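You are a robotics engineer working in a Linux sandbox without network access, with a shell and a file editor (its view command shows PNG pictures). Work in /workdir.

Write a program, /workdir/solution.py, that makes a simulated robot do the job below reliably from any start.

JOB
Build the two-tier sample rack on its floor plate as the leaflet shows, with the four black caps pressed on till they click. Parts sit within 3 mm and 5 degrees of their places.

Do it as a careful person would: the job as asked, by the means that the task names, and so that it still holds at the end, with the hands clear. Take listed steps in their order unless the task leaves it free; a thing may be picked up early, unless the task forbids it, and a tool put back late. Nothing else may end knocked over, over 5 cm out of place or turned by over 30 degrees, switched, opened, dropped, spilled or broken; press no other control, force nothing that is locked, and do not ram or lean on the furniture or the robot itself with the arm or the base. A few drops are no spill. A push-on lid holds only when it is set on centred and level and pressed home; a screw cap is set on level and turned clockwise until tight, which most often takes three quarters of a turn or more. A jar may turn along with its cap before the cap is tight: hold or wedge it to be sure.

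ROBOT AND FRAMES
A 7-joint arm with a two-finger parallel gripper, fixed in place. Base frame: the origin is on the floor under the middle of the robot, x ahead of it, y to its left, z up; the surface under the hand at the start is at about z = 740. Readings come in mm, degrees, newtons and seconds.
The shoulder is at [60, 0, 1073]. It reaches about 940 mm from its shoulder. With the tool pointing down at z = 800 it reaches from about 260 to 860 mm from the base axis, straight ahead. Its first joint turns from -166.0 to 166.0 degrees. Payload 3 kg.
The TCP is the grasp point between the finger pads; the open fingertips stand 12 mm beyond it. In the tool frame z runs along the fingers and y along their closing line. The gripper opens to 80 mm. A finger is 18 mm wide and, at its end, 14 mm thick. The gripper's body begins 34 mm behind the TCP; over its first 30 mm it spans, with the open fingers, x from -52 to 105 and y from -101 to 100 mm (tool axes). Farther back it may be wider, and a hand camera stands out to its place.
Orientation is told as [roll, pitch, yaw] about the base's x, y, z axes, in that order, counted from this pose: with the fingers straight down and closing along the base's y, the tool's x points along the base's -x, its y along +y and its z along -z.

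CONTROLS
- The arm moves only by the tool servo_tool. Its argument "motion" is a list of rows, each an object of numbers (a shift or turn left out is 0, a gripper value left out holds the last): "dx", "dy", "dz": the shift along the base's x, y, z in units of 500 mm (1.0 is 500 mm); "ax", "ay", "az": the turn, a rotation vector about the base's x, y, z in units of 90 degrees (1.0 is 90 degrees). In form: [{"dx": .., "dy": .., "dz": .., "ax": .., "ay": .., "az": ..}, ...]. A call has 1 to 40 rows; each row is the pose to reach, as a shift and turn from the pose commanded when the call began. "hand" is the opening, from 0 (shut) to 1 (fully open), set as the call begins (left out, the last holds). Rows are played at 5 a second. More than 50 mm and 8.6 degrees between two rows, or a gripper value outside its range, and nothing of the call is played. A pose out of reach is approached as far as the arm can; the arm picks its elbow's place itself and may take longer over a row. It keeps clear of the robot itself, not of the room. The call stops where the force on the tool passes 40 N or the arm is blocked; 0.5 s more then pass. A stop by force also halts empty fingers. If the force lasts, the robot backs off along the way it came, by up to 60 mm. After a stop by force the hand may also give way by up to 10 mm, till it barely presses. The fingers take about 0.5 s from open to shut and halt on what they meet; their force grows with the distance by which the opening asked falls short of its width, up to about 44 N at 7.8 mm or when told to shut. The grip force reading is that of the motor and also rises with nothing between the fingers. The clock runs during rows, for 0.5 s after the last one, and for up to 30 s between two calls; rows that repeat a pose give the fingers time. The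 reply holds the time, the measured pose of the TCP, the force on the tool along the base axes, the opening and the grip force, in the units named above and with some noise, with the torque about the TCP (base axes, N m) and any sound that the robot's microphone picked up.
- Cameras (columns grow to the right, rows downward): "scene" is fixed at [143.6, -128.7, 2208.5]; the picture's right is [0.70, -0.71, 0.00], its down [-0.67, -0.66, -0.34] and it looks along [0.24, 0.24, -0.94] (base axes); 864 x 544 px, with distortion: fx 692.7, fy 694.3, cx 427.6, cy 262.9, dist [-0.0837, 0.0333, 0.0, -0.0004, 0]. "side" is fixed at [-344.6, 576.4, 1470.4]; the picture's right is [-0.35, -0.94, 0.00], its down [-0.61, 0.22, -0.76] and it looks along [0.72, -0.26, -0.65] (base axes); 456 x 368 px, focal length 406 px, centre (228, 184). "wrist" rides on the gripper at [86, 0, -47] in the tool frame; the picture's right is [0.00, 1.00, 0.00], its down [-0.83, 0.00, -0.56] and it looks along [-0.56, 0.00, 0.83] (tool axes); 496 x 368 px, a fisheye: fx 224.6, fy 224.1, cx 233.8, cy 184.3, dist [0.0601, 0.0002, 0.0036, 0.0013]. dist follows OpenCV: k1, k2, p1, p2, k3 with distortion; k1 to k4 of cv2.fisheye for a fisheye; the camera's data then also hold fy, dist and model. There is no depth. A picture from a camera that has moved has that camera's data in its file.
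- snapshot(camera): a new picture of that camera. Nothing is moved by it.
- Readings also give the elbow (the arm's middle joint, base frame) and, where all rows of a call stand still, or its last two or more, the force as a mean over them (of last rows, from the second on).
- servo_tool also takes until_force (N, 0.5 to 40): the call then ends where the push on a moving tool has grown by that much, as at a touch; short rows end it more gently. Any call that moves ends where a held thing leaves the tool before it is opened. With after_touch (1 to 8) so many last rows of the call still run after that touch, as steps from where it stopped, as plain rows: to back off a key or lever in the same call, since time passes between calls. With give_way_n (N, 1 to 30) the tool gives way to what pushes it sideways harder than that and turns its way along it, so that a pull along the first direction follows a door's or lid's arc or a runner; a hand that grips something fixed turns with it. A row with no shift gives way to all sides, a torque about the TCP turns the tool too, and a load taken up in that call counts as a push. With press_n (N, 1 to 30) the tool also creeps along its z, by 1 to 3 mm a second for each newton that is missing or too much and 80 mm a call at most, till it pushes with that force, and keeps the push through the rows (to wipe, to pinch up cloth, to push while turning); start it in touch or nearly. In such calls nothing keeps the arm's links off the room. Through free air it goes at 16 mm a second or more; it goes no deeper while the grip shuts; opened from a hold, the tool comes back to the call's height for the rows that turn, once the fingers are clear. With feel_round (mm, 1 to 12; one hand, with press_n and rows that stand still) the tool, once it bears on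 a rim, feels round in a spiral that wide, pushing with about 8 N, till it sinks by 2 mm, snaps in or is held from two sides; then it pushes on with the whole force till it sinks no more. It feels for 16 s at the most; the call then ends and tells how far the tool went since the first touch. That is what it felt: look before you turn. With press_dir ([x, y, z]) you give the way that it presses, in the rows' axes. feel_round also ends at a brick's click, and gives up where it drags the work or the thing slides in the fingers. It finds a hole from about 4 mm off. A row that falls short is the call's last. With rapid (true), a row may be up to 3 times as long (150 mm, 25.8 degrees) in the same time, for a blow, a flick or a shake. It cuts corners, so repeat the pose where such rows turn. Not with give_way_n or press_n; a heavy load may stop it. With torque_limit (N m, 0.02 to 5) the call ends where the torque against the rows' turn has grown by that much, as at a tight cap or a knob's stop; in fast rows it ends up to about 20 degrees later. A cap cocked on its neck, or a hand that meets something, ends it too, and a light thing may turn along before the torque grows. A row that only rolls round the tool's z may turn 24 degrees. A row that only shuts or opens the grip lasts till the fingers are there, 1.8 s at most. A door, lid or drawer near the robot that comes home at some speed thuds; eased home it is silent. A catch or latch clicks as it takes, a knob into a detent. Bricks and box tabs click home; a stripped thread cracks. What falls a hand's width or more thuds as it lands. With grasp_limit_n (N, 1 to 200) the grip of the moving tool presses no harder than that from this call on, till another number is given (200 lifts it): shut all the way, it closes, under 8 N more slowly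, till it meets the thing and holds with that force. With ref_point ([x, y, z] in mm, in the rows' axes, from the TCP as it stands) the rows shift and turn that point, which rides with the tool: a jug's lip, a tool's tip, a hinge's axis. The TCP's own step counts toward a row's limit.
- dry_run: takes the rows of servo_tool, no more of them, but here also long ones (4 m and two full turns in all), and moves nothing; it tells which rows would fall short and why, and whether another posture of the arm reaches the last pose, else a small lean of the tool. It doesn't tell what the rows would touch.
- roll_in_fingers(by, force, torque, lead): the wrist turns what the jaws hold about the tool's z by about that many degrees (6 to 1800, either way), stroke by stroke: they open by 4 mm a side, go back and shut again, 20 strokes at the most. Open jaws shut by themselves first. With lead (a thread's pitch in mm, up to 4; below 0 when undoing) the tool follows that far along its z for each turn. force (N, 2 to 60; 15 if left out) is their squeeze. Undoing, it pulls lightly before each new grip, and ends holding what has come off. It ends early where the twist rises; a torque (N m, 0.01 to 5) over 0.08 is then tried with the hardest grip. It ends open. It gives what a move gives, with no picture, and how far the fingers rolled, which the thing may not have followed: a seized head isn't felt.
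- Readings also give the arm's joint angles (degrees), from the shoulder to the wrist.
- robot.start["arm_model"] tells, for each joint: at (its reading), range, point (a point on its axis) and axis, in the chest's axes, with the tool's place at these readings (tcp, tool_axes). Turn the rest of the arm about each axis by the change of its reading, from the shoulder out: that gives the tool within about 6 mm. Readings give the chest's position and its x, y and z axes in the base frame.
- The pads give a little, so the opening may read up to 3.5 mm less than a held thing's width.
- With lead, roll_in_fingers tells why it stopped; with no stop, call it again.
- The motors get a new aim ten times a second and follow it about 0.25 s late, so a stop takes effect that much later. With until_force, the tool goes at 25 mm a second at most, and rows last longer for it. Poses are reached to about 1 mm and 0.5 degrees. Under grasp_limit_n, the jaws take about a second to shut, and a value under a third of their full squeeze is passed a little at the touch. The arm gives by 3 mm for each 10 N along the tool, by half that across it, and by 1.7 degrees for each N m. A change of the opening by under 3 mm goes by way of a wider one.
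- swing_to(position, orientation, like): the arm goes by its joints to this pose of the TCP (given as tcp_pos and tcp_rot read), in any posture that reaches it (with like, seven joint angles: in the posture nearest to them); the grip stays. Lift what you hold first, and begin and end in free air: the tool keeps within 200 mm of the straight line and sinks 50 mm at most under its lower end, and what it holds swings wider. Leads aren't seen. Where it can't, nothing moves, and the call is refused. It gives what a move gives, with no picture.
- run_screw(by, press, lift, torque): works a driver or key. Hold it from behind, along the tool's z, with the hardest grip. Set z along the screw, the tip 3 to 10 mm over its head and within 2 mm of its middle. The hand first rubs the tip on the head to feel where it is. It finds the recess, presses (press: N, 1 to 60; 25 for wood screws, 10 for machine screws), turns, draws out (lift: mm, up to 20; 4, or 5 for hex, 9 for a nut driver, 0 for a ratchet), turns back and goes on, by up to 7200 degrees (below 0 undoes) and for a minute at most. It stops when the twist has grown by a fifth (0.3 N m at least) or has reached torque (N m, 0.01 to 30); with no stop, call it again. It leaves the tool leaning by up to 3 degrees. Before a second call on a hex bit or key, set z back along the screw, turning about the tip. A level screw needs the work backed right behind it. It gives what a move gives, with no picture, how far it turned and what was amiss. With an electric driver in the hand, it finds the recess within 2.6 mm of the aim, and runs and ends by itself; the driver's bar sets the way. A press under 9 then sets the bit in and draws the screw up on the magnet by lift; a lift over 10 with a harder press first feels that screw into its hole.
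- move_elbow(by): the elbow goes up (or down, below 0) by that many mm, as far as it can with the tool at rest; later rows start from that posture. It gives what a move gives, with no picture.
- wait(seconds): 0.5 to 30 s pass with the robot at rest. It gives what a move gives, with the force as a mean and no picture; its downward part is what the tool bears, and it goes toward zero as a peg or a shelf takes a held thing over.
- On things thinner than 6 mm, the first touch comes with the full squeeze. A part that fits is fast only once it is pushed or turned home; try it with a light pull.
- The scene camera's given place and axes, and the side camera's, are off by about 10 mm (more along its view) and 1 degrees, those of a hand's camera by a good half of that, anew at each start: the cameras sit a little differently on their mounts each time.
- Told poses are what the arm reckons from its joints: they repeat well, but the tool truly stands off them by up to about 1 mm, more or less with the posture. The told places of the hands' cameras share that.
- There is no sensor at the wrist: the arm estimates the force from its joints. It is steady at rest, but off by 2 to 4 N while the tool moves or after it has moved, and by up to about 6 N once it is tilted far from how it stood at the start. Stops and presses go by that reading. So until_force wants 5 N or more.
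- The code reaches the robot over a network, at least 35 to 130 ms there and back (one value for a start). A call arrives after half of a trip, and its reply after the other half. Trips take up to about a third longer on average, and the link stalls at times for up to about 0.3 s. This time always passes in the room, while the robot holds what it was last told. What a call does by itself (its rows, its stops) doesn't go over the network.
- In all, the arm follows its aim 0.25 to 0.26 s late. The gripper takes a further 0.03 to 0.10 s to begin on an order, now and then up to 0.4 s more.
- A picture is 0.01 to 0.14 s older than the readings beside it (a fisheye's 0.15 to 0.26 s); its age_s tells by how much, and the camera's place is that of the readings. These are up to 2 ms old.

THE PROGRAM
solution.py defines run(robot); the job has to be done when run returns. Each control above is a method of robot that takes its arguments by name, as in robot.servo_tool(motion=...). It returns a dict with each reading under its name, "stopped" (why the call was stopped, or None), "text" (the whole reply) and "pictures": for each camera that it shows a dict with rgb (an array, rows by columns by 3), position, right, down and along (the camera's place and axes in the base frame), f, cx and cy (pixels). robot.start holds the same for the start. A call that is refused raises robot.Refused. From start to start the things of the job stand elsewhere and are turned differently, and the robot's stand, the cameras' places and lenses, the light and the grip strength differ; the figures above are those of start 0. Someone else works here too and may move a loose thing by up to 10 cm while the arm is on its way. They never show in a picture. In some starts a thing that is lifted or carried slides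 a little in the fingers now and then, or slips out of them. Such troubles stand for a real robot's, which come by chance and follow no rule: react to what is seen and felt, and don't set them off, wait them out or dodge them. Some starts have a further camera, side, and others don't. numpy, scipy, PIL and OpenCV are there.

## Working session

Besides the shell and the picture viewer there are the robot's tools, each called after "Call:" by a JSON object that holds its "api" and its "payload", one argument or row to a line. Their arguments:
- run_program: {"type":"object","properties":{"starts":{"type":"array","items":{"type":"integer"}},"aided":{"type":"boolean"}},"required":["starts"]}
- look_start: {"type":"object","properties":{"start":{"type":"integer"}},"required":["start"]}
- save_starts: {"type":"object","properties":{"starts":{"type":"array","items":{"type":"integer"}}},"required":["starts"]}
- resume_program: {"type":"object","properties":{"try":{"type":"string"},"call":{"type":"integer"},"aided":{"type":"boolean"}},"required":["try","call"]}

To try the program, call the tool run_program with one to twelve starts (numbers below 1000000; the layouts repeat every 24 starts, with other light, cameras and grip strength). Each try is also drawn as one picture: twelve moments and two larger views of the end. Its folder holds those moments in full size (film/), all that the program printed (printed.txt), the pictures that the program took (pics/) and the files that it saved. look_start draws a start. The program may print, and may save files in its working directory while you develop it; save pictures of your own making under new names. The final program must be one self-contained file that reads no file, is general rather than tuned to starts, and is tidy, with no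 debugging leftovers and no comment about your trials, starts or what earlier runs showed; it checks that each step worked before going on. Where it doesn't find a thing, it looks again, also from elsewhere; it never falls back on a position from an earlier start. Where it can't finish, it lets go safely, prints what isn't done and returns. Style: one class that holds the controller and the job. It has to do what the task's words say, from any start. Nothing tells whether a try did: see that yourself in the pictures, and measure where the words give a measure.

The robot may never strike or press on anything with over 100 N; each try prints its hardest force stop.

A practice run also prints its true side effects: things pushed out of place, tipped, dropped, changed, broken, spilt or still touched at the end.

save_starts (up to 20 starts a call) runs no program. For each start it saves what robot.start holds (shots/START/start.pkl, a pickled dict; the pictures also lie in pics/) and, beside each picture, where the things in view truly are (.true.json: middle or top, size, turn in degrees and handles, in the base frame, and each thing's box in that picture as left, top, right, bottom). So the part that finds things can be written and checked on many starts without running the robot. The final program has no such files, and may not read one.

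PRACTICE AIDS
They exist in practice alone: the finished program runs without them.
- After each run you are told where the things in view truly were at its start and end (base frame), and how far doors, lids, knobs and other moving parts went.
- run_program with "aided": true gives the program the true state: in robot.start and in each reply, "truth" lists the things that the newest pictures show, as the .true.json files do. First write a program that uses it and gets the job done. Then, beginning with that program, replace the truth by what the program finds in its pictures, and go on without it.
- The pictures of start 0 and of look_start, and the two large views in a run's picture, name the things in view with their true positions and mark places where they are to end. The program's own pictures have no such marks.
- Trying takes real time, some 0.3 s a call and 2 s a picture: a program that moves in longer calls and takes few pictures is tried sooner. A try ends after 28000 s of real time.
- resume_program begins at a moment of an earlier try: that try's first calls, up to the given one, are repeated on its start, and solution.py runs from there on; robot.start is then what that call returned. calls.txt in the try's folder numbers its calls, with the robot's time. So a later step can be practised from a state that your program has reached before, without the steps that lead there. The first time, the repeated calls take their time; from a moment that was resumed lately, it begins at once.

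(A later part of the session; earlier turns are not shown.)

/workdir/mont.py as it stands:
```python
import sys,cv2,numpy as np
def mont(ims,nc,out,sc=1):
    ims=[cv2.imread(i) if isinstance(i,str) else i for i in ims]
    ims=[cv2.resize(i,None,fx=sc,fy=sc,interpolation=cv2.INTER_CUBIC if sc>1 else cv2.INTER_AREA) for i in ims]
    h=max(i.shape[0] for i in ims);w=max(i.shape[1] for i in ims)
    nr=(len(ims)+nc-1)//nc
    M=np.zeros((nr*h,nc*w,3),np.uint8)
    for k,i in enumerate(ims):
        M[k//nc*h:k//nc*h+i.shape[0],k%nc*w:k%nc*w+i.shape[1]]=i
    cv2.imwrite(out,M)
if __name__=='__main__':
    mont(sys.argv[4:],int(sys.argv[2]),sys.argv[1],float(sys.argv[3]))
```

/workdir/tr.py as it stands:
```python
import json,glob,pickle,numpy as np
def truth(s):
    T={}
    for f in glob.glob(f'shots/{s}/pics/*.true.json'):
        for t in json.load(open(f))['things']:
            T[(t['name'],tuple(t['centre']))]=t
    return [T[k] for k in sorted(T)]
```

Call:
{"api": "run_program", "payload": {
  "starts": [28,29,30,31,32,33,35,36,39,40,43,46],
  "aided": true
}}

```text
start 28: the program ran to its end; ended at 82 s after 63 calls; force stops 0; side effects: none; picture: runs/005_start28/film.png
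truly, at the start (base frame, mm): rack floor plate middle [591.0, 325.0, 756.0], turned -43.0 degrees; end frame middle [527.0, 434.0, 766.0], turned 123.0 degrees; end frame middle [505.0, 610.0, 808.0], turned -76.0 degrees; rack beam middle [391.0, 337.0, 751.0], turned -40.0 degrees; rack beam middle [523.0, 133.0, 751.0], turned 87.0 degrees; deck bar middle [800.0, 184.0, 748.0], turned 32.0 degrees; deck bar middle [651.0, -4.0, 748.0], turned -18.0 degrees; deck bar middle [758.0, 123.0, 748.0], turned 52.0 degrees; end frame middle [345.0, 552.0, 808.0], turned -118.0 degrees; end frame middle [318.0, 721.0, 800.0], turned -17.0 degrees; rack beam middle [369.0, 271.0, 751.0], turned -49.0 degrees; rack beam middle [324.0, 240.0, 751.0], turned 131.0 degrees; deck bar middle [920.0, 68.0, 748.0], turned 7.0 degrees; deck bar middle [725.0, -55.0, 748.0], turned 148.0 degrees; deck bar middle [824.0, -25.0, 748.0], turned 49.0 degrees; guard bollard middle [422.0, 398.0, 763.0], turned -130.0 degrees
truly, at the end (base frame, mm): rack floor plate middle [591.0, 325.0, 756.0], turned -43.0 degrees; end frame middle [527.0, 434.0, 766.0], turned 123.0 degrees; end frame middle [505.0, 610.0, 808.0], turned -76.0 degrees; rack beam middle [391.0, 337.0, 751.0], turned -40.0 degrees; rack beam middle [523.0, 133.0, 751.0], turned 87.0 degrees; deck bar middle [800.0, 184.0, 748.0], turned 32.0 degrees; deck bar middle [651.0, -4.0, 748.0], turned -18.0 degrees; deck bar middle [758.0, 123.0, 748.0], turned 52.0 degrees; end frame middle [345.0, 552.0, 808.0], turned -118.0 degrees; end frame middle [318.0, 721.0, 800.0], turned -17.0 degrees; rack beam middle [369.0, 271.0, 751.0], turned -49.0 degrees; rack beam middle [324.0, 240.0, 751.0], turned 131.0 degrees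; deck bar middle [920.0, 68.0, 748.0], turned 7.0 degrees; deck bar middle [725.0, -55.0, 748.0], turned 148.0 degrees; deck bar middle [824.0, -25.0, 748.0], turned 49.0 degrees; guard bollard middle [422.0, 398.0, 763.0], turned -130.0 degrees

start 29: the program ran to its end; ended at 79 s after 63 calls; force stops 0; side effects: none; picture: runs/005_start29/film.png
truly, at the start (base frame, mm): rack floor plate middle [528.0, 342.0, 756.0], turned 143.0 degrees; end frame middle [416.0, 541.0, 808.0], turned -101.0 degrees; end frame middle [79.0, 641.0, 800.0], turned -41.0 degrees; rack beam middle [286.0, 338.0, 751.0], turned -44.0 degrees; rack beam middle [452.0, 166.0, 751.0], turned -42.0 degrees; deck bar middle [667.0, 205.0, 748.0], turned -44.0 degrees; deck bar middle [686.0, 97.0, 748.0], turned -36.0 degrees; deck bar middle [711.0, -36.0, 748.0], turned -166.0 degrees; end frame middle [127.0, 559.0, 754.0], turned -147.0 degrees; end frame middle [222.0, 713.0, 800.0], turned 119.0 degrees; rack beam middle [263.0, 307.0, 751.0], turned -45.0 degrees; rack beam middle [413.0, 109.0, 751.0], turned 120.0 degrees; deck bar middle [599.0, -89.0, 748.0], turned 52.0 degrees; deck bar middle [584.0, 29.0, 748.0], turned -139.0 degrees; deck bar middle [865.0, 158.0, 748.0], turned -51.0 degrees; guard bollard middle [46.0, 549.0, 763.0], turned 151.0 degrees
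truly, at the end (base frame, mm): rack floor plate middle [528.0, 342.0, 756.0], turned 143.0 degrees; end frame middle [416.0, 541.0, 808.0], turned -101.0 degrees; end frame middle [79.0, 641.0, 800.0], turned -41.0 degrees; rack beam middle [286.0, 338.0, 751.0], turned -44.0 degrees; rack beam middle [452.0, 166.0, 751.0], turned -42.0 degrees; deck bar middle [667.0, 205.0, 748.0], turned -44.0 degrees; deck bar middle [686.0, 97.0, 748.0], turned -36.0 degrees; deck bar middle [711.0, -36.0, 748.0], turned -166.0 degrees; end frame middle [127.0, 559.0, 754.0], turned -147.0 degrees; end frame middle [222.0, 713.0, 800.0], turned 119.0 degrees; rack beam middle [263.0, 307.0, 751.0], turned -45.0 degrees; rack beam middle [413.0, 109.0, 751.0], turned 120.0 degrees; deck bar middle [599.0, -89.0, 748.0], turned 52.0 degrees; deck bar middle [584.0, 29.0, 748.0], turned -139.0 degrees; deck bar middle [865.0, 158.0, 748.0], turned -51.0 degrees; guard bollard middle [46.0, 549.0, 763.0], turned 151.0 degrees

start 30: the program ran to its end; ended at 79 s after 63 calls; force stops 0; side effects: none; picture: runs/005_start30/film.png
truly, at the start (base frame, mm): rack floor plate middle [512.0, 299.0, 756.0], turned -49.0 degrees; end frame middle [422.0, 472.0, 815.0], turned -45.0 degrees; end frame middle [388.0, 561.0, 811.0], turned -42.0 degrees; rack beam middle [291.0, 250.0, 751.0], turned -46.0 degrees; rack beam middle [513.0, -3.0, 751.0], turned -43.0 degrees; deck bar middle [763.0, 229.0, 748.0], turned -16.0 degrees; deck bar middle [870.0, -106.0, 748.0], turned -125.0 degrees; deck bar middle [830.0, 191.0, 748.0], turned -53.0 degrees; end frame middle [332.0, 562.0, 816.0], turned -44.0 degrees; end frame middle [292.0, 689.0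, 800.0], turned -71.0 degrees; rack beam middle [344.0, 136.0, 751.0], turned 135.0 degrees; rack beam middle [484.0, 131.0, 751.0], turned -49.0 degrees; deck bar middle [892.0, 26.0, 748.0], turned -110.0 degrees; deck bar middle [731.0, 100.0, 748.0], turned -99.0 degrees; deck bar middle [704.0, -45.0, 748.0], turned -7.0 degrees; guard bollard middle [214.0, 371.0, 763.0], turned 126.0 degrees
truly, at the end (base frame, mm): rack floor plate middle [512.0, 299.0, 756.0], turned -49.0 degrees; end frame middle [422.0, 472.0, 815.0], turned -45.0 degrees; end frame middle [388.0, 561.0, 811.0], turned -42.0 degrees; rack beam middle [291.0, 250.0, 751.0], turned -46.0 degrees; rack beam middle [513.0, -3.0, 751.0], turned -43.0 degrees; deck bar middle [763.0, 229.0, 748.0], turned -16.0 degrees; deck bar middle [870.0, -106.0, 748.0], turned -125.0 degrees; deck bar middle [830.0, 191.0, 748.0], turned -53.0 degrees; end frame middle [332.0, 562.0, 816.0], turned -44.0 degrees; end frame middle [292.0, 689.0, 800.0], turned -71.0 degrees; rack beam middle [344.0, 136.0, 751.0], turned 135.0 degrees; rack beam middle [484.0, 131.0, 751.0], turned -49.0 degrees; deck bar middle [892.0, 26.0, 748.0], turned -110.0 degrees; deck bar middle [731.0, 100.0, 748.0], turned -99.0 degrees; deck bar middle [704.0, -45.0, 748.0], turned -7.0 degrees; guard bollard middle [214.0, 371.0, 763.0], turned 126.0 degrees
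STOP None [ 30. -41.   0.]
STOP None [ 274. -168.    1.]

start 31: the program ran to its end; ended at 77 s after 63 calls; force stops 0; side effects: none; picture: runs/005_start31/film.png
truly, at the start (base frame, mm): rack floor plate middle [533.0, -112.0, 756.0], turned 105.0 degrees; end frame middle [428.0, 136.0, 808.0], turned -79.0 degrees; end frame middle [470.0, 408.0, 808.0], turned 23.0 degrees; rack beam middle [330.0, 22.0, 751.0], turned -96.0 degrees; rack beam middle [317.0, -283.0, 751.0], turned 89.0 degrees; deck bar middle [478.0, -344.0, 748.0], turned -176.0 degrees; deck bar middle [578.0, -606.0, 748.0], turned -58.0 degrees; deck bar middle [576.0, -362.0, 748.0], turned -170.0 degrees; end frame middle [411.0, 298.0, 808.0], turned 86.0 degrees; end frame middle [578.0, 366.0, 800.0], turned 22.0 degrees; rack beam middle [276.0, -44.0, 751.0], turned -98.0 degrees; rack beam middle [263.0, -348.0, 751.0], turned 99.0 degrees; deck bar middle [357.0, -320.0, 748.0], turned -5.0 degrees; deck bar middle [551.0, -491.0, 748.0], turned 38.0 degrees; deck bar middle [375.0, -535.0, 748.0], turned 90.0 degrees; guard bollard middle [317.0, 164.0, 763.0], turned -81.0 degrees
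truly, at the end (base frame, mm): rack floor plate middle [533.0, -112.0, 756.0], turned 105.0 degrees; end frame middle [428.0, 136.0, 808.0], turned -79.0 degrees; end frame middle [470.0, 408.0, 808.0], turned 23.0 degrees; rack beam middle [330.0, 22.0, 751.0], turned -96.0 degrees; rack beam middle [317.0, -283.0, 751.0], turned 89.0 degrees; deck bar middle [478.0, -344.0, 748.0], turned -176.0 degrees; deck bar middle [578.0, -606.0, 748.0], turned -58.0 degrees; deck bar middle [576.0, -362.0, 748.0], turned -170.0 degrees; end frame middle [411.0, 298.0, 808.0], turned 86.0 degrees; end frame middle [578.0, 366.0, 800.0], turned 22.0 degrees; rack beam middle [276.0, -44.0, 751.0], turned -98.0 degrees; rack beam middle [263.0, -348.0, 751.0], turned 99.0 degrees; deck bar middle [357.0, -320.0, 748.0], turned -5.0 degrees; deck bar middle [551.0, -491.0, 748.0], turned 38.0 degrees; deck bar middle [375.0, -535.0, 748.0], turned 90.0 degrees; guard bollard middle [317.0, 164.0, 763.0], turned -81.0 degrees
STOP None [ -6. -56.  -0.]
STOP None [ -6. -56.  50.]

start 32: the program ran to its end; ended at 86 s after 63 calls; force stops 0; side effects: none; picture: runs/005_start32/film.png
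truly, at the start (base frame, mm): rack floor plate middle [563.0, -186.0, 756.0], turned 90.0 degrees; end frame middle [538.0, -2.0, 815.0], turned 93.0 degrees; end frame middle [565.0, 78.0, 815.0], turned -90.0 degrees; rack beam middle [404.0, -95.0, 751.0], turned -75.0 degrees; rack beam middle [331.0, -612.0, 751.0], turned 69.0 degrees; deck bar middle [679.0, -455.0, 748.0], turned 105.0 degrees; deck bar middle [619.0, -392.0, 748.0], turned -94.0 degrees; deck bar middle [691.0, -575.0, 748.0], turned 69.0 degrees; end frame middle [405.0, 188.0, 800.0], turned 163.0 degrees; end frame middle [499.0, 259.0, 808.0], turned 43.0 degrees; rack beam middle [331.0, -180.0, 751.0], turned 90.0 degrees; rack beam middle [419.0, -397.0, 751.0], turned -26.0 degrees; deck bar middle [480.0, -505.0, 748.0], turned -84.0 degrees; deck bar middle [452.0, -559.0, 748.0], turned -89.0 degrees; deck bar middle [556.0, -624.0, 748.0], turned 83.0 degrees; guard bollard middle [688.0, 5.0, 763.0], turned -166.0 degrees
truly, at the end (base frame, mm): rack floor plate middle [563.0, -186.0, 756.0], turned 90.0 degrees; end frame middle [538.0, -2.0, 815.0], turned 93.0 degrees; end frame middle [565.0, 78.0, 815.0], turned -90.0 degrees; rack beam middle [404.0, -95.0, 751.0], turned -75.0 degrees; rack beam middle [331.0, -612.0, 751.0], turned 69.0 degrees; deck bar middle [679.0, -455.0, 748.0], turned 105.0 degrees; deck bar middle [619.0, -392.0, 748.0], turned -94.0 degrees; deck bar middle [691.0, -575.0, 748.0], turned 69.0 degrees; end frame middle [405.0, 188.0, 800.0], turned 163.0 degrees; end frame middle [499.0, 259.0, 808.0], turned 43.0 degrees; rack beam middle [331.0, -180.0, 751.0], turned 90.0 degrees; rack beam middle [419.0, -397.0, 751.0], turned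 -26.0 degrees; deck bar middle [480.0, -505.0, 748.0], turned -84.0 degrees; deck bar middle [452.0, -559.0, 748.0], turned -89.0 degrees; deck bar middle [556.0, -624.0, 748.0], turned 83.0 degrees; guard bollard middle [688.0, 5.0, 763.0], turned -166.0 degrees

start 33: the program ran to its end; ended at 75 s after 58 calls; force stops 0; side effects: none; picture: runs/005_start33/film.png
truly, at the start (base frame, mm): rack floor plate middle [504.0, 399.0, 756.0], turned -51.0 degrees; end frame middle [391.0, 719.0, 808.0], turned 166.0 degrees; end frame middle [361.0, 799.0, 808.0], turned -54.0 degrees; rack beam middle [279.0, 419.0, 751.0], turned -35.0 degrees; rack beam middle [508.0, 177.0, 751.0], turned -39.0 degrees; deck bar middle [771.0, 319.0, 748.0], turned -116.0 degrees; deck bar middle [874.0, 191.0, 748.0], turned -71.0 degrees; deck bar middle [696.0, 265.0, 748.0], turned 10.0 degrees; end frame middle [155.0, 756.0, 800.0], turned -89.0 degrees; end frame middle [26.0, 649.0, 800.0], turned -164.0 degrees; rack beam middle [275.0, 342.0, 751.0], turned -49.0 degrees; rack beam middle [550.0, 45.0, 751.0], turned -35.0 degrees; deck bar middle [620.0, 177.0, 748.0], turned -125.0 degrees; deck bar middle [812.0, -2.0, 748.0], turned -141.0 degrees; deck bar middle [736.0, 121.0, 748.0], turned -76.0 degrees; guard bollard middle [381.0, 321.0, 763.0], turned -164.0 degrees
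truly, at the end (base frame, mm): rack floor plate middle [504.0, 399.0, 756.0], turned -51.0 degrees; end frame middle [391.0, 719.0, 808.0], turned 166.0 degrees; end frame middle [361.0, 799.0, 808.0], turned -54.0 degrees; rack beam middle [279.0, 419.0, 751.0], turned -35.0 degrees; rack beam middle [508.0, 177.0, 751.0], turned -39.0 degrees; deck bar middle [771.0, 319.0, 748.0], turned -116.0 degrees; deck bar middle [874.0, 191.0, 748.0], turned -71.0 degrees; deck bar middle [696.0, 265.0, 748.0], turned 10.0 degrees; end frame middle [155.0, 756.0, 800.0], turned -89.0 degrees; end frame middle [26.0, 649.0, 800.0], turned -164.0 degrees; rack beam middle [275.0, 342.0, 751.0], turned -49.0 degrees; rack beam middle [550.0, 45.0, 751.0], turned -35.0 degrees; deck bar middle [620.0, 177.0, 748.0], turned -125.0 degrees; deck bar middle [812.0, -2.0, 748.0], turned -141.0 degrees; deck bar middle [736.0, 121.0, 748.0], turned -76.0 degrees; guard bollard middle [381.0, 321.0, 763.0], turned -164.0 degrees

start 35: the program ran to its end; ended at 86 s after 63 calls; force stops 0; side effects: none; picture: runs/005_start35/film.png
truly, at the start (base frame, mm): rack floor plate middle [481.0, 406.0, 756.0], turned 124.0 degrees; end frame middle [294.0, 508.0, 760.0], turned 90.0 degrees; end frame middle [80.0, 728.0, 800.0], turned -173.0 degrees; rack beam middle [297.0, 369.0, 751.0], turned -47.0 degrees; rack beam middle [459.0, 223.0, 751.0], turned -42.0 degrees; deck bar middle [500.0, 61.0, 748.0], turned 36.0 degrees; deck bar middle [725.0, 244.0, 748.0], turned -131.0 degrees; deck bar middle [700.0, 408.0, 748.0], turned 43.0 degrees; end frame middle [227.0, 702.0, 815.0], turned 103.0 degrees; end frame middle [132.0, 437.0,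 800.0], turned 62.0 degrees; rack beam middle [298.0, 295.0, 751.0], turned -44.0 degrees; rack beam middle [632.0, 30.0, 751.0], turned -36.0 degrees; deck bar middle [861.0, 153.0, 748.0], turned 24.0 degrees; deck bar middle [722.0, 112.0, 748.0], turned -54.0 degrees; deck bar middle [763.0, 52.0, 748.0], turned 115.0 degrees; guard bollard middle [223.0, 315.0, 763.0], turned 30.0 degrees
truly, at the end (base frame, mm): rack floor plate middle [481.0, 406.0, 756.0], turned 124.0 degrees; end frame middle [294.0, 508.0, 760.0], turned 90.0 degrees; end frame middle [80.0, 728.0, 800.0], turned -173.0 degrees; rack beam middle [297.0, 369.0, 751.0], turned -47.0 degrees; rack beam middle [459.0, 223.0, 751.0], turned -42.0 degrees; deck bar middle [500.0, 61.0, 748.0], turned 36.0 degrees; deck bar middle [725.0, 244.0, 748.0], turned -131.0 degrees; deck bar middle [700.0, 408.0, 748.0], turned 43.0 degrees; end frame middle [227.0, 702.0, 815.0], turned 103.0 degrees; end frame middle [132.0, 437.0, 800.0], turned 62.0 degrees; rack beam middle [298.0, 295.0, 751.0], turned -44.0 degrees; rack beam middle [632.0, 30.0, 751.0], turned -36.0 degrees; deck bar middle [861.0, 153.0, 748.0], turned 24.0 degrees; deck bar middle [722.0, 112.0, 748.0], turned -54.0 degrees; deck bar middle [763.0, 52.0, 748.0], turned 115.0 degrees; guard bollard middle [223.0, 315.0, 763.0], turned 30.0 degrees

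start 36: the program ran to its end; ended at 74 s after 63 calls; force stops 0; side effects: none; picture: runs/005_start36/film.png
truly, at the start (base frame, mm): rack floor plate middle [569.0, -212.0, 756.0], turned 89.0 degrees; end frame middle [610.0, 15.0, 808.0], turned 86.0 degrees; end frame middle [680.0, 165.0, 800.0], turned 11.0 degrees; rack beam middle [411.0, -108.0, 751.0], turned -102.0 degrees; rack beam middle [435.0, -345.0, 751.0], turned -102.0 degrees; deck bar middle [611.0, -397.0, 748.0], turned -85.0 degrees; deck bar middle [665.0, -599.0, 748.0], turned -10.0 degrees; deck bar middle [551.0, -596.0, 748.0], turned -123.0 degrees; end frame middle [550.0, 111.0, 815.0], turned -104.0 degrees; end frame middle [554.0, 191.0, 815.0], turned 78.0 degrees; rack beam middle [332.0, -23.0, 751.0], turned -77.0 degrees; rack beam middle [309.0, -247.0, 751.0], turned -86.0 degrees; deck bar middle [545.0, -477.0, 748.0], turned -68.0 degrees; deck bar middle [403.0, -482.0, 748.0], turned -96.0 degrees; deck bar middle [463.0, -757.0, 748.0], turned 17.0 degrees; guard bollard middle [436.0, 178.0, 763.0], turned 159.0 degrees
truly, at the end (base frame, mm): rack floor plate middle [569.0, -212.0, 756.0], turned 89.0 degrees; end frame middle [610.0, 15.0, 808.0], turned 86.0 degrees; end frame middle [680.0, 165.0, 800.0], turned 11.0 degrees; rack beam middle [411.0, -108.0, 751.0], turned -102.0 degrees; rack beam middle [435.0, -345.0, 751.0], turned -102.0 degrees; deck bar middle [611.0, -397.0, 748.0], turned -85.0 degrees; deck bar middle [665.0, -599.0, 748.0], turned -10.0 degrees; deck bar middle [551.0, -596.0, 748.0], turned -123.0 degrees; end frame middle [550.0, 111.0, 815.0], turned -104.0 degrees; end frame middle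 [554.0, 191.0, 815.0], turned 78.0 degrees; rack beam middle [332.0, -23.0, 751.0], turned -77.0 degrees; rack beam middle [309.0, -247.0, 751.0], turned -86.0 degrees; deck bar middle [545.0, -477.0, 748.0], turned -68.0 degrees; deck bar middle [403.0, -482.0, 748.0], turned -96.0 degrees; deck bar middle [463.0, -757.0, 748.0], turned 17.0 degrees; guard bollard middle [436.0, 178.0, 763.0], turned 159.0 degrees

start 39: the program ran to its end; ended at 78 s after 63 calls; force stops 0; side effects: none; picture: runs/005_start39/film.png
truly, at the start (base frame, mm): rack floor plate middle [537.0, -109.0, 756.0], turned -95.0 degrees; end frame middle [430.0, 297.0, 800.0], turned -89.0 degrees; end frame middle [493.0, 162.0, 808.0], turned -139.0 degrees; rack beam middle [693.0, -33.0, 751.0], turned 81.0 degrees; rack beam middle [396.0, -256.0, 751.0], turned -100.0 degrees; deck bar middle [683.0, -326.0, 748.0], turned 27.0 degrees; deck bar middle [679.0, -501.0, 748.0], turned -53.0 degrees; deck bar middle [419.0, -539.0, 748.0], turned 35.0 degrees; end frame middle [669.0, 319.0, 800.0], turned 9.0 degrees; end frame middle [556.0, 402.0, 800.0], turned 132.0 degrees; rack beam middle [346.0, -6.0, 751.0], turned 89.0 degrees; rack beam middle [308.0, -268.0, 751.0], turned 73.0 degrees; deck bar middle [505.0, -345.0, 748.0], turned -167.0 degrees; deck bar middle [552.0, -496.0, 748.0], turned 99.0 degrees; deck bar middle [656.0, -616.0, 748.0], turned 143.0 degrees; guard bollard middle [413.0, 69.0, 763.0], turned -130.0 degrees
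truly, at the end (base frame, mm): rack floor plate middle [537.0, -109.0, 756.0], turned -95.0 degrees; end frame middle [430.0, 297.0, 800.0], turned -89.0 degrees; end frame middle [493.0, 162.0, 808.0], turned -139.0 degrees; rack beam middle [693.0, -33.0, 751.0], turned 81.0 degrees; rack beam middle [396.0, -256.0, 751.0], turned -100.0 degrees; deck bar middle [683.0, -326.0, 748.0], turned 27.0 degrees; deck bar middle [679.0, -501.0, 748.0], turned -53.0 degrees; deck bar middle [419.0, -539.0, 748.0], turned 35.0 degrees; end frame middle [669.0, 319.0, 800.0], turned 9.0 degrees; end frame middle [556.0, 402.0, 800.0], turned 132.0 degrees; rack beam middle [346.0, -6.0, 751.0], turned 89.0 degrees; rack beam middle [308.0, -268.0, 751.0], turned 73.0 degrees; deck bar middle [505.0, -345.0, 748.0], turned -167.0 degrees; deck bar middle [552.0, -496.0, 748.0], turned 99.0 degrees; deck bar middle [656.0, -616.0, 748.0], turned 143.0 degrees; guard bollard middle [413.0, 69.0, 763.0], turned -130.0 degrees

start 40: the program ran to its end; ended at 81 s after 63 calls; force stops 0; side effects: none; picture: runs/005_start40/film.png
truly, at the start (base frame, mm): rack floor plate middle [640.0, -50.0, 756.0], turned -90.0 degrees; end frame middle [644.0, 129.0, 808.0], turned 96.0 degrees; end frame middle [816.0, 230.0, 808.0], turned -57.0 degrees; rack beam middle [409.0, 59.0, 751.0], turned -89.0 degrees; rack beam middle [498.0, -225.0, 751.0], turned -93.0 degrees; deck bar middle [610.0, -419.0, 748.0], turned -122.0 degrees; deck bar middle [629.0, -281.0, 748.0], turned -75.0 degrees; deck bar middle [755.0, -448.0, 748.0], turned -58.0 degrees; end frame middle [640.0, 214.0, 808.0], turned -61.0 degrees; end frame middle [627.0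, 411.0, 807.0], turned 2.0 degrees; rack beam middle [462.0, 41.0, 751.0], turned -96.0 degrees; rack beam middle [436.0, -186.0, 751.0], turned -96.0 degrees; deck bar middle [782.0, -195.0, 748.0], turned 175.0 degrees; deck bar middle [651.0, -591.0, 748.0], turned 61.0 degrees; deck bar middle [450.0, -399.0, 748.0], turned 133.0 degrees; guard bollard middle [493.0, 329.0, 763.0], turned -70.0 degrees
truly, at the end (base frame, mm): rack floor plate middle [640.0, -50.0, 756.0], turned -90.0 degrees; end frame middle [644.0, 129.0, 808.0], turned 96.0 degrees; end frame middle [816.0, 230.0, 808.0], turned -57.0 degrees; rack beam middle [409.0, 59.0, 751.0], turned -89.0 degrees; rack beam middle [498.0, -225.0, 751.0], turned -93.0 degrees; deck bar middle [610.0, -419.0, 748.0], turned -122.0 degrees; deck bar middle [629.0, -281.0, 748.0], turned -75.0 degrees; deck bar middle [755.0, -448.0, 748.0], turned -58.0 degrees; end frame middle [640.0, 214.0, 808.0], turned -61.0 degrees; end frame middle [627.0, 411.0, 807.0], turned 2.0 degrees; rack beam middle [462.0, 41.0, 751.0], turned -96.0 degrees; rack beam middle [436.0, -186.0, 751.0], turned -96.0 degrees; deck bar middle [782.0, -195.0, 748.0], turned 175.0 degrees; deck bar middle [651.0, -591.0, 748.0], turned 61.0 degrees; deck bar middle [450.0, -399.0, 748.0], turned 133.0 degrees; guard bollard middle [493.0, 329.0, 763.0], turned -70.0 degrees

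start 43: the program ran to its end; ended at 85 s after 63 calls; force stops 0; side effects: none; picture: runs/005_start43/film.png
truly, at the start (base frame, mm): rack floor plate middle [558.0, -68.0, 756.0], turned 94.0 degrees; end frame middle [515.0, 165.0, 815.0], turned -90.0 degrees; end frame middle [515.0, 227.0, 815.0], turned -90.0 degrees; rack beam middle [368.0, 142.0, 751.0], turned -86.0 degrees; rack beam middle [354.0, -139.0, 751.0], turned -89.0 degrees; deck bar middle [427.0, -288.0, 748.0], turned 178.0 degrees; deck bar middle [542.0, -258.0, 748.0], turned -102.0 degrees; deck bar middle [687.0, -401.0, 748.0], turned -126.0 degrees; end frame middle [515.0, 289.0, 815.0], turned -90.0 degrees; end frame middle [420.0, 425.0, 800.0], turned 117.0 degrees; rack beam middle [285.0, 191.0, 751.0], turned -88.0 degrees; rack beam middle [315.0, -73.0, 751.0], turned -90.0 degrees; deck bar middle [323.0, -296.0, 748.0], turned 92.0 degrees; deck bar middle [388.0, -432.0, 748.0], turned 161.0 degrees; deck bar middle [411.0, -574.0, 748.0], turned 115.0 degrees; guard bollard middle [421.0, 41.0, 763.0], turned -105.0 degrees
truly, at the end (base frame, mm): rack floor plate middle [558.0, -68.0, 756.0], turned 94.0 degrees; end frame middle [515.0, 165.0, 815.0], turned -90.0 degrees; end frame middle [515.0, 227.0, 815.0], turned -90.0 degrees; rack beam middle [368.0, 142.0, 751.0], turned -86.0 degrees; rack beam middle [354.0, -139.0, 751.0], turned -89.0 degrees; deck bar middle [427.0, -288.0, 748.0], turned 178.0 degrees; deck bar middle [542.0, -258.0, 748.0], turned -102.0 degrees; deck bar middle [687.0, -401.0, 748.0], turned -126.0 degrees; end frame middle [515.0, 289.0, 815.0], turned -90.0 degrees; end frame middle [420.0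, 425.0, 800.0], turned 117.0 degrees; rack beam middle [285.0, 191.0, 751.0], turned -88.0 degrees; rack beam middle [315.0, -73.0, 751.0], turned -90.0 degrees; deck bar middle [323.0, -296.0, 748.0], turned 92.0 degrees; deck bar middle [388.0, -432.0, 748.0], turned 161.0 degrees; deck bar middle [411.0, -574.0, 748.0], turned 115.0 degrees; guard bollard middle [421.0, 41.0, 763.0], turned -105.0 degrees

start 46: the program ran to its end; ended at 80 s after 63 calls; force stops 0; side effects: none; picture: runs/005_start46/film.png
truly, at the start (base frame, mm): rack floor plate middle [521.0, 435.0, 756.0], turned 135.0 degrees; end frame middle [65.0, 676.0, 800.0], turned 170.0 degrees; end frame middle [377.0, 406.0, 800.0], turned 45.0 degrees; rack beam middle [275.0, 438.0, 751.0], turned -46.0 degrees; rack beam middle [481.0, 238.0, 751.0], turned -18.0 degrees; deck bar middle [676.0, 295.0, 748.0], turned -54.0 degrees; deck bar middle [720.0, 251.0, 748.0], turned -43.0 degrees; deck bar middle [843.0, 253.0, 748.0], turned -25.0 degrees; end frame middle [252.0, 575.0, 808.0], turned 83.0 degrees; end frame middle [238.0, 764.0, 808.0], turned 76.0 degrees; rack beam middle [113.0, 485.0, 751.0], turned -61.0 degrees; rack beam middle [384.0, 167.0, 751.0], turned -48.0 degrees; deck bar middle [617.0, 109.0, 748.0], turned 146.0 degrees; deck bar middle [675.0, -7.0, 748.0], turned 5.0 degrees; deck bar middle [766.0, 102.0, 748.0], turned -62.0 degrees; guard bollard middle [270.0, 373.0, 763.0], turned -33.0 degrees
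truly, at the end (base frame, mm): rack floor plate middle [521.0, 435.0, 756.0], turned 135.0 degrees; end frame middle [65.0, 676.0, 800.0], turned 170.0 degrees; end frame middle [377.0, 406.0, 800.0], turned 45.0 degrees; rack beam middle [275.0, 438.0, 751.0], turned -46.0 degrees; rack beam middle [481.0, 238.0, 751.0], turned -18.0 degrees; deck bar middle [676.0, 295.0, 748.0], turned -54.0 degrees; deck bar middle [720.0, 251.0, 748.0], turned -43.0 degrees; deck bar middle [843.0, 253.0, 748.0], turned -25.0 degrees; end frame middle [252.0, 575.0, 808.0], turned 83.0 degrees; end frame middle [238.0, 764.0, 808.0], turned 76.0 degrees; rack beam middle [113.0, 485.0, 751.0], turned -61.0 degrees; rack beam middle [384.0, 167.0, 751.0], turned -48.0 degrees; deck bar middle [617.0, 109.0, 748.0], turned 146.0 degrees; deck bar middle [675.0, -7.0, 748.0], turned 5.0 degrees; deck bar middle [766.0, 102.0, 748.0], turned -62.0 degrees; guard bollard middle [270.0, 373.0, 763.0], turned -33.0 degrees
```

```bash
ls /workdir/runs; df -h /workdir | tail -1
```

```text
003_start0
004_start20
005_start28
005_start29
005_start30
005_start31
005_start32
005_start33
005_start35
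005_start36
005_start39
005_start40
005_start43
005_start46
/dev/vda        252G  1.9G   80G   3% /
```

```bash
cd /workdir; python3 - <<'E'
import pickle,numpy as np
from tr import *
S=pickle.load(open('runs/005_start31/shots.pkl','rb'))
for t,r,l in S[16:]: print(t,l['tcp_pos'],l['tcp_rot'],l['joint angles'])
print(S[18][2]['text'][-330:])
for s in range(24):
    o=[]
    for t in truth(s):
        c=t['centre'];r=np.hypot(c[0]-60,c[1]);a=np.degrees(np.arctan2(c[1],c[0]-60))
        if r>785 or r<290: o.append((t['name'].split()[1],int(r),int((t['yaw']+(0 if 'beam' in t['name'] else 90)-a+90)%180-90)))
    print(s,o)
E
python3 - <<'E'
import pickle,glob,sys
sys.path.insert(0,'/workdir')
from mont import mont
ims=[]
for k,f in enumerate(sorted(glob.glob('/workdir/runs/005*/shots.pkl'))):
    S=pickle.load(open(f,'rb'));ims.append(S[[2,9,10,4][k%4]][1]['pictures']['wrist']['rgb'][:,:,::-1])
mont(ims,4,'/workdir/v/a.png',1)
E
```

```text
plate [541.7, -50.5, 942.8] [-0.2, 4.1, -98.3] [-5.1, 0.4, -1.8, 139.1, 6.3, 40.7, 86.7]
deck bar [477.9, -344.2, 822.6] [-0.1, -0.1, -85.9] [-22.2, 24.4, -16.1, 128.5, 13.5, 28.6, 37.1]
rack beam [262.4, -348.8, 870.0] [0.2, -0.2, -81.0] [-29.3, -1.0, -30.8, 155.9, -0.9, 24.7, 21.7]
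guard bollard [311.3, 108.3, 949.6] [0.1, 0.1, 13.5] [-41.6, -98.7, 71.2, 168.0, 73.4, 102.5, -43.5]
end frame [469.6, 407.3, 914.8] [0.1, -0.2, 112.8] [-64.5, -70.2, 93.7, 115.1, 73.4, 78.6, -110.1]
end frame [411.0, 297.8, 915.5] [0.0, -0.3, -3.9] [-51.5, -80.9, 84.9, 137.8, 80.1, 86.4, -5.4]
end frame [578.1, 365.4, 915.1] [-0.2, -0.2, 112.1] [-82.9, -71.0, 96.7, 102.7, 72.9, 79.6, -115.1]
t_force: [-1.5, 0.0, 2.8]
torque: [0.05, -0.24, 0.3]
width: 79.9
finger_force: 0.0
joint angles: [-29.3, -1.0, -30.8, 155.9, -0.9, 24.7, 21.7]
elbow: [96.9, -68.8, 1390.1]
joints allow a turn about the tool's z of: [90.0, -230.0]
chest position: [-0.1, -0.1, 1073.1]
chest axes: [[1.0, 0.0, 0.0], [0.0, 1.0, 0.0], [0.0, 0.0, 1.0]]
0 [('bar', 814, -86)]
1 []
2 [('bollard', 789, 75)]
3 [('beam', 246, 74)]
4 [('bar', 862, -87)]
5 [('bar', 820, 27)]
6 [('bar', 793, 23), ('bar', 816, -27), ('bar', 832, -21)]
7 [('bar', 797, 81), ('beam', 220, -86), ('beam', 270, 79)]
8 [('bar', 797, 44), ('bar', 853, 21)]
9 [('bar', 836, 5), ('frame', 853, -33), ('frame', 791, 10)]
10 [('bar', 804, 85), ('beam', 216, 78), ('beam', 276, -73)]
11 [('bar', 815, -76)]
12 [('bar', 858, -11), ('bar', 850, -55), ('beam', 272, -72)]
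13 [('bar', 792, -75), ('bar', 797, 39), ('bar', 841, -8)]
14 []
15 [('bar', 856, -81), ('bar', 796, 75), ('beam', 286, -89)]
16 [('bar', 835, 16), ('bar', 826, 64), ('frame', 790, 16)]
17 [('bar', 786, 29), ('bar', 798, -14), ('beam', 264, -75)]
18 [('bar', 849, 24), ('bar', 862, -62)]
19 [('beam', 265, -74)]
20 [('beam', 223, 67)]
21 [('bar', 789, 89)]
22 [('bar', 822, 47)]
23 [('beam', 194, -85), ('beam', 248, -77)]
```

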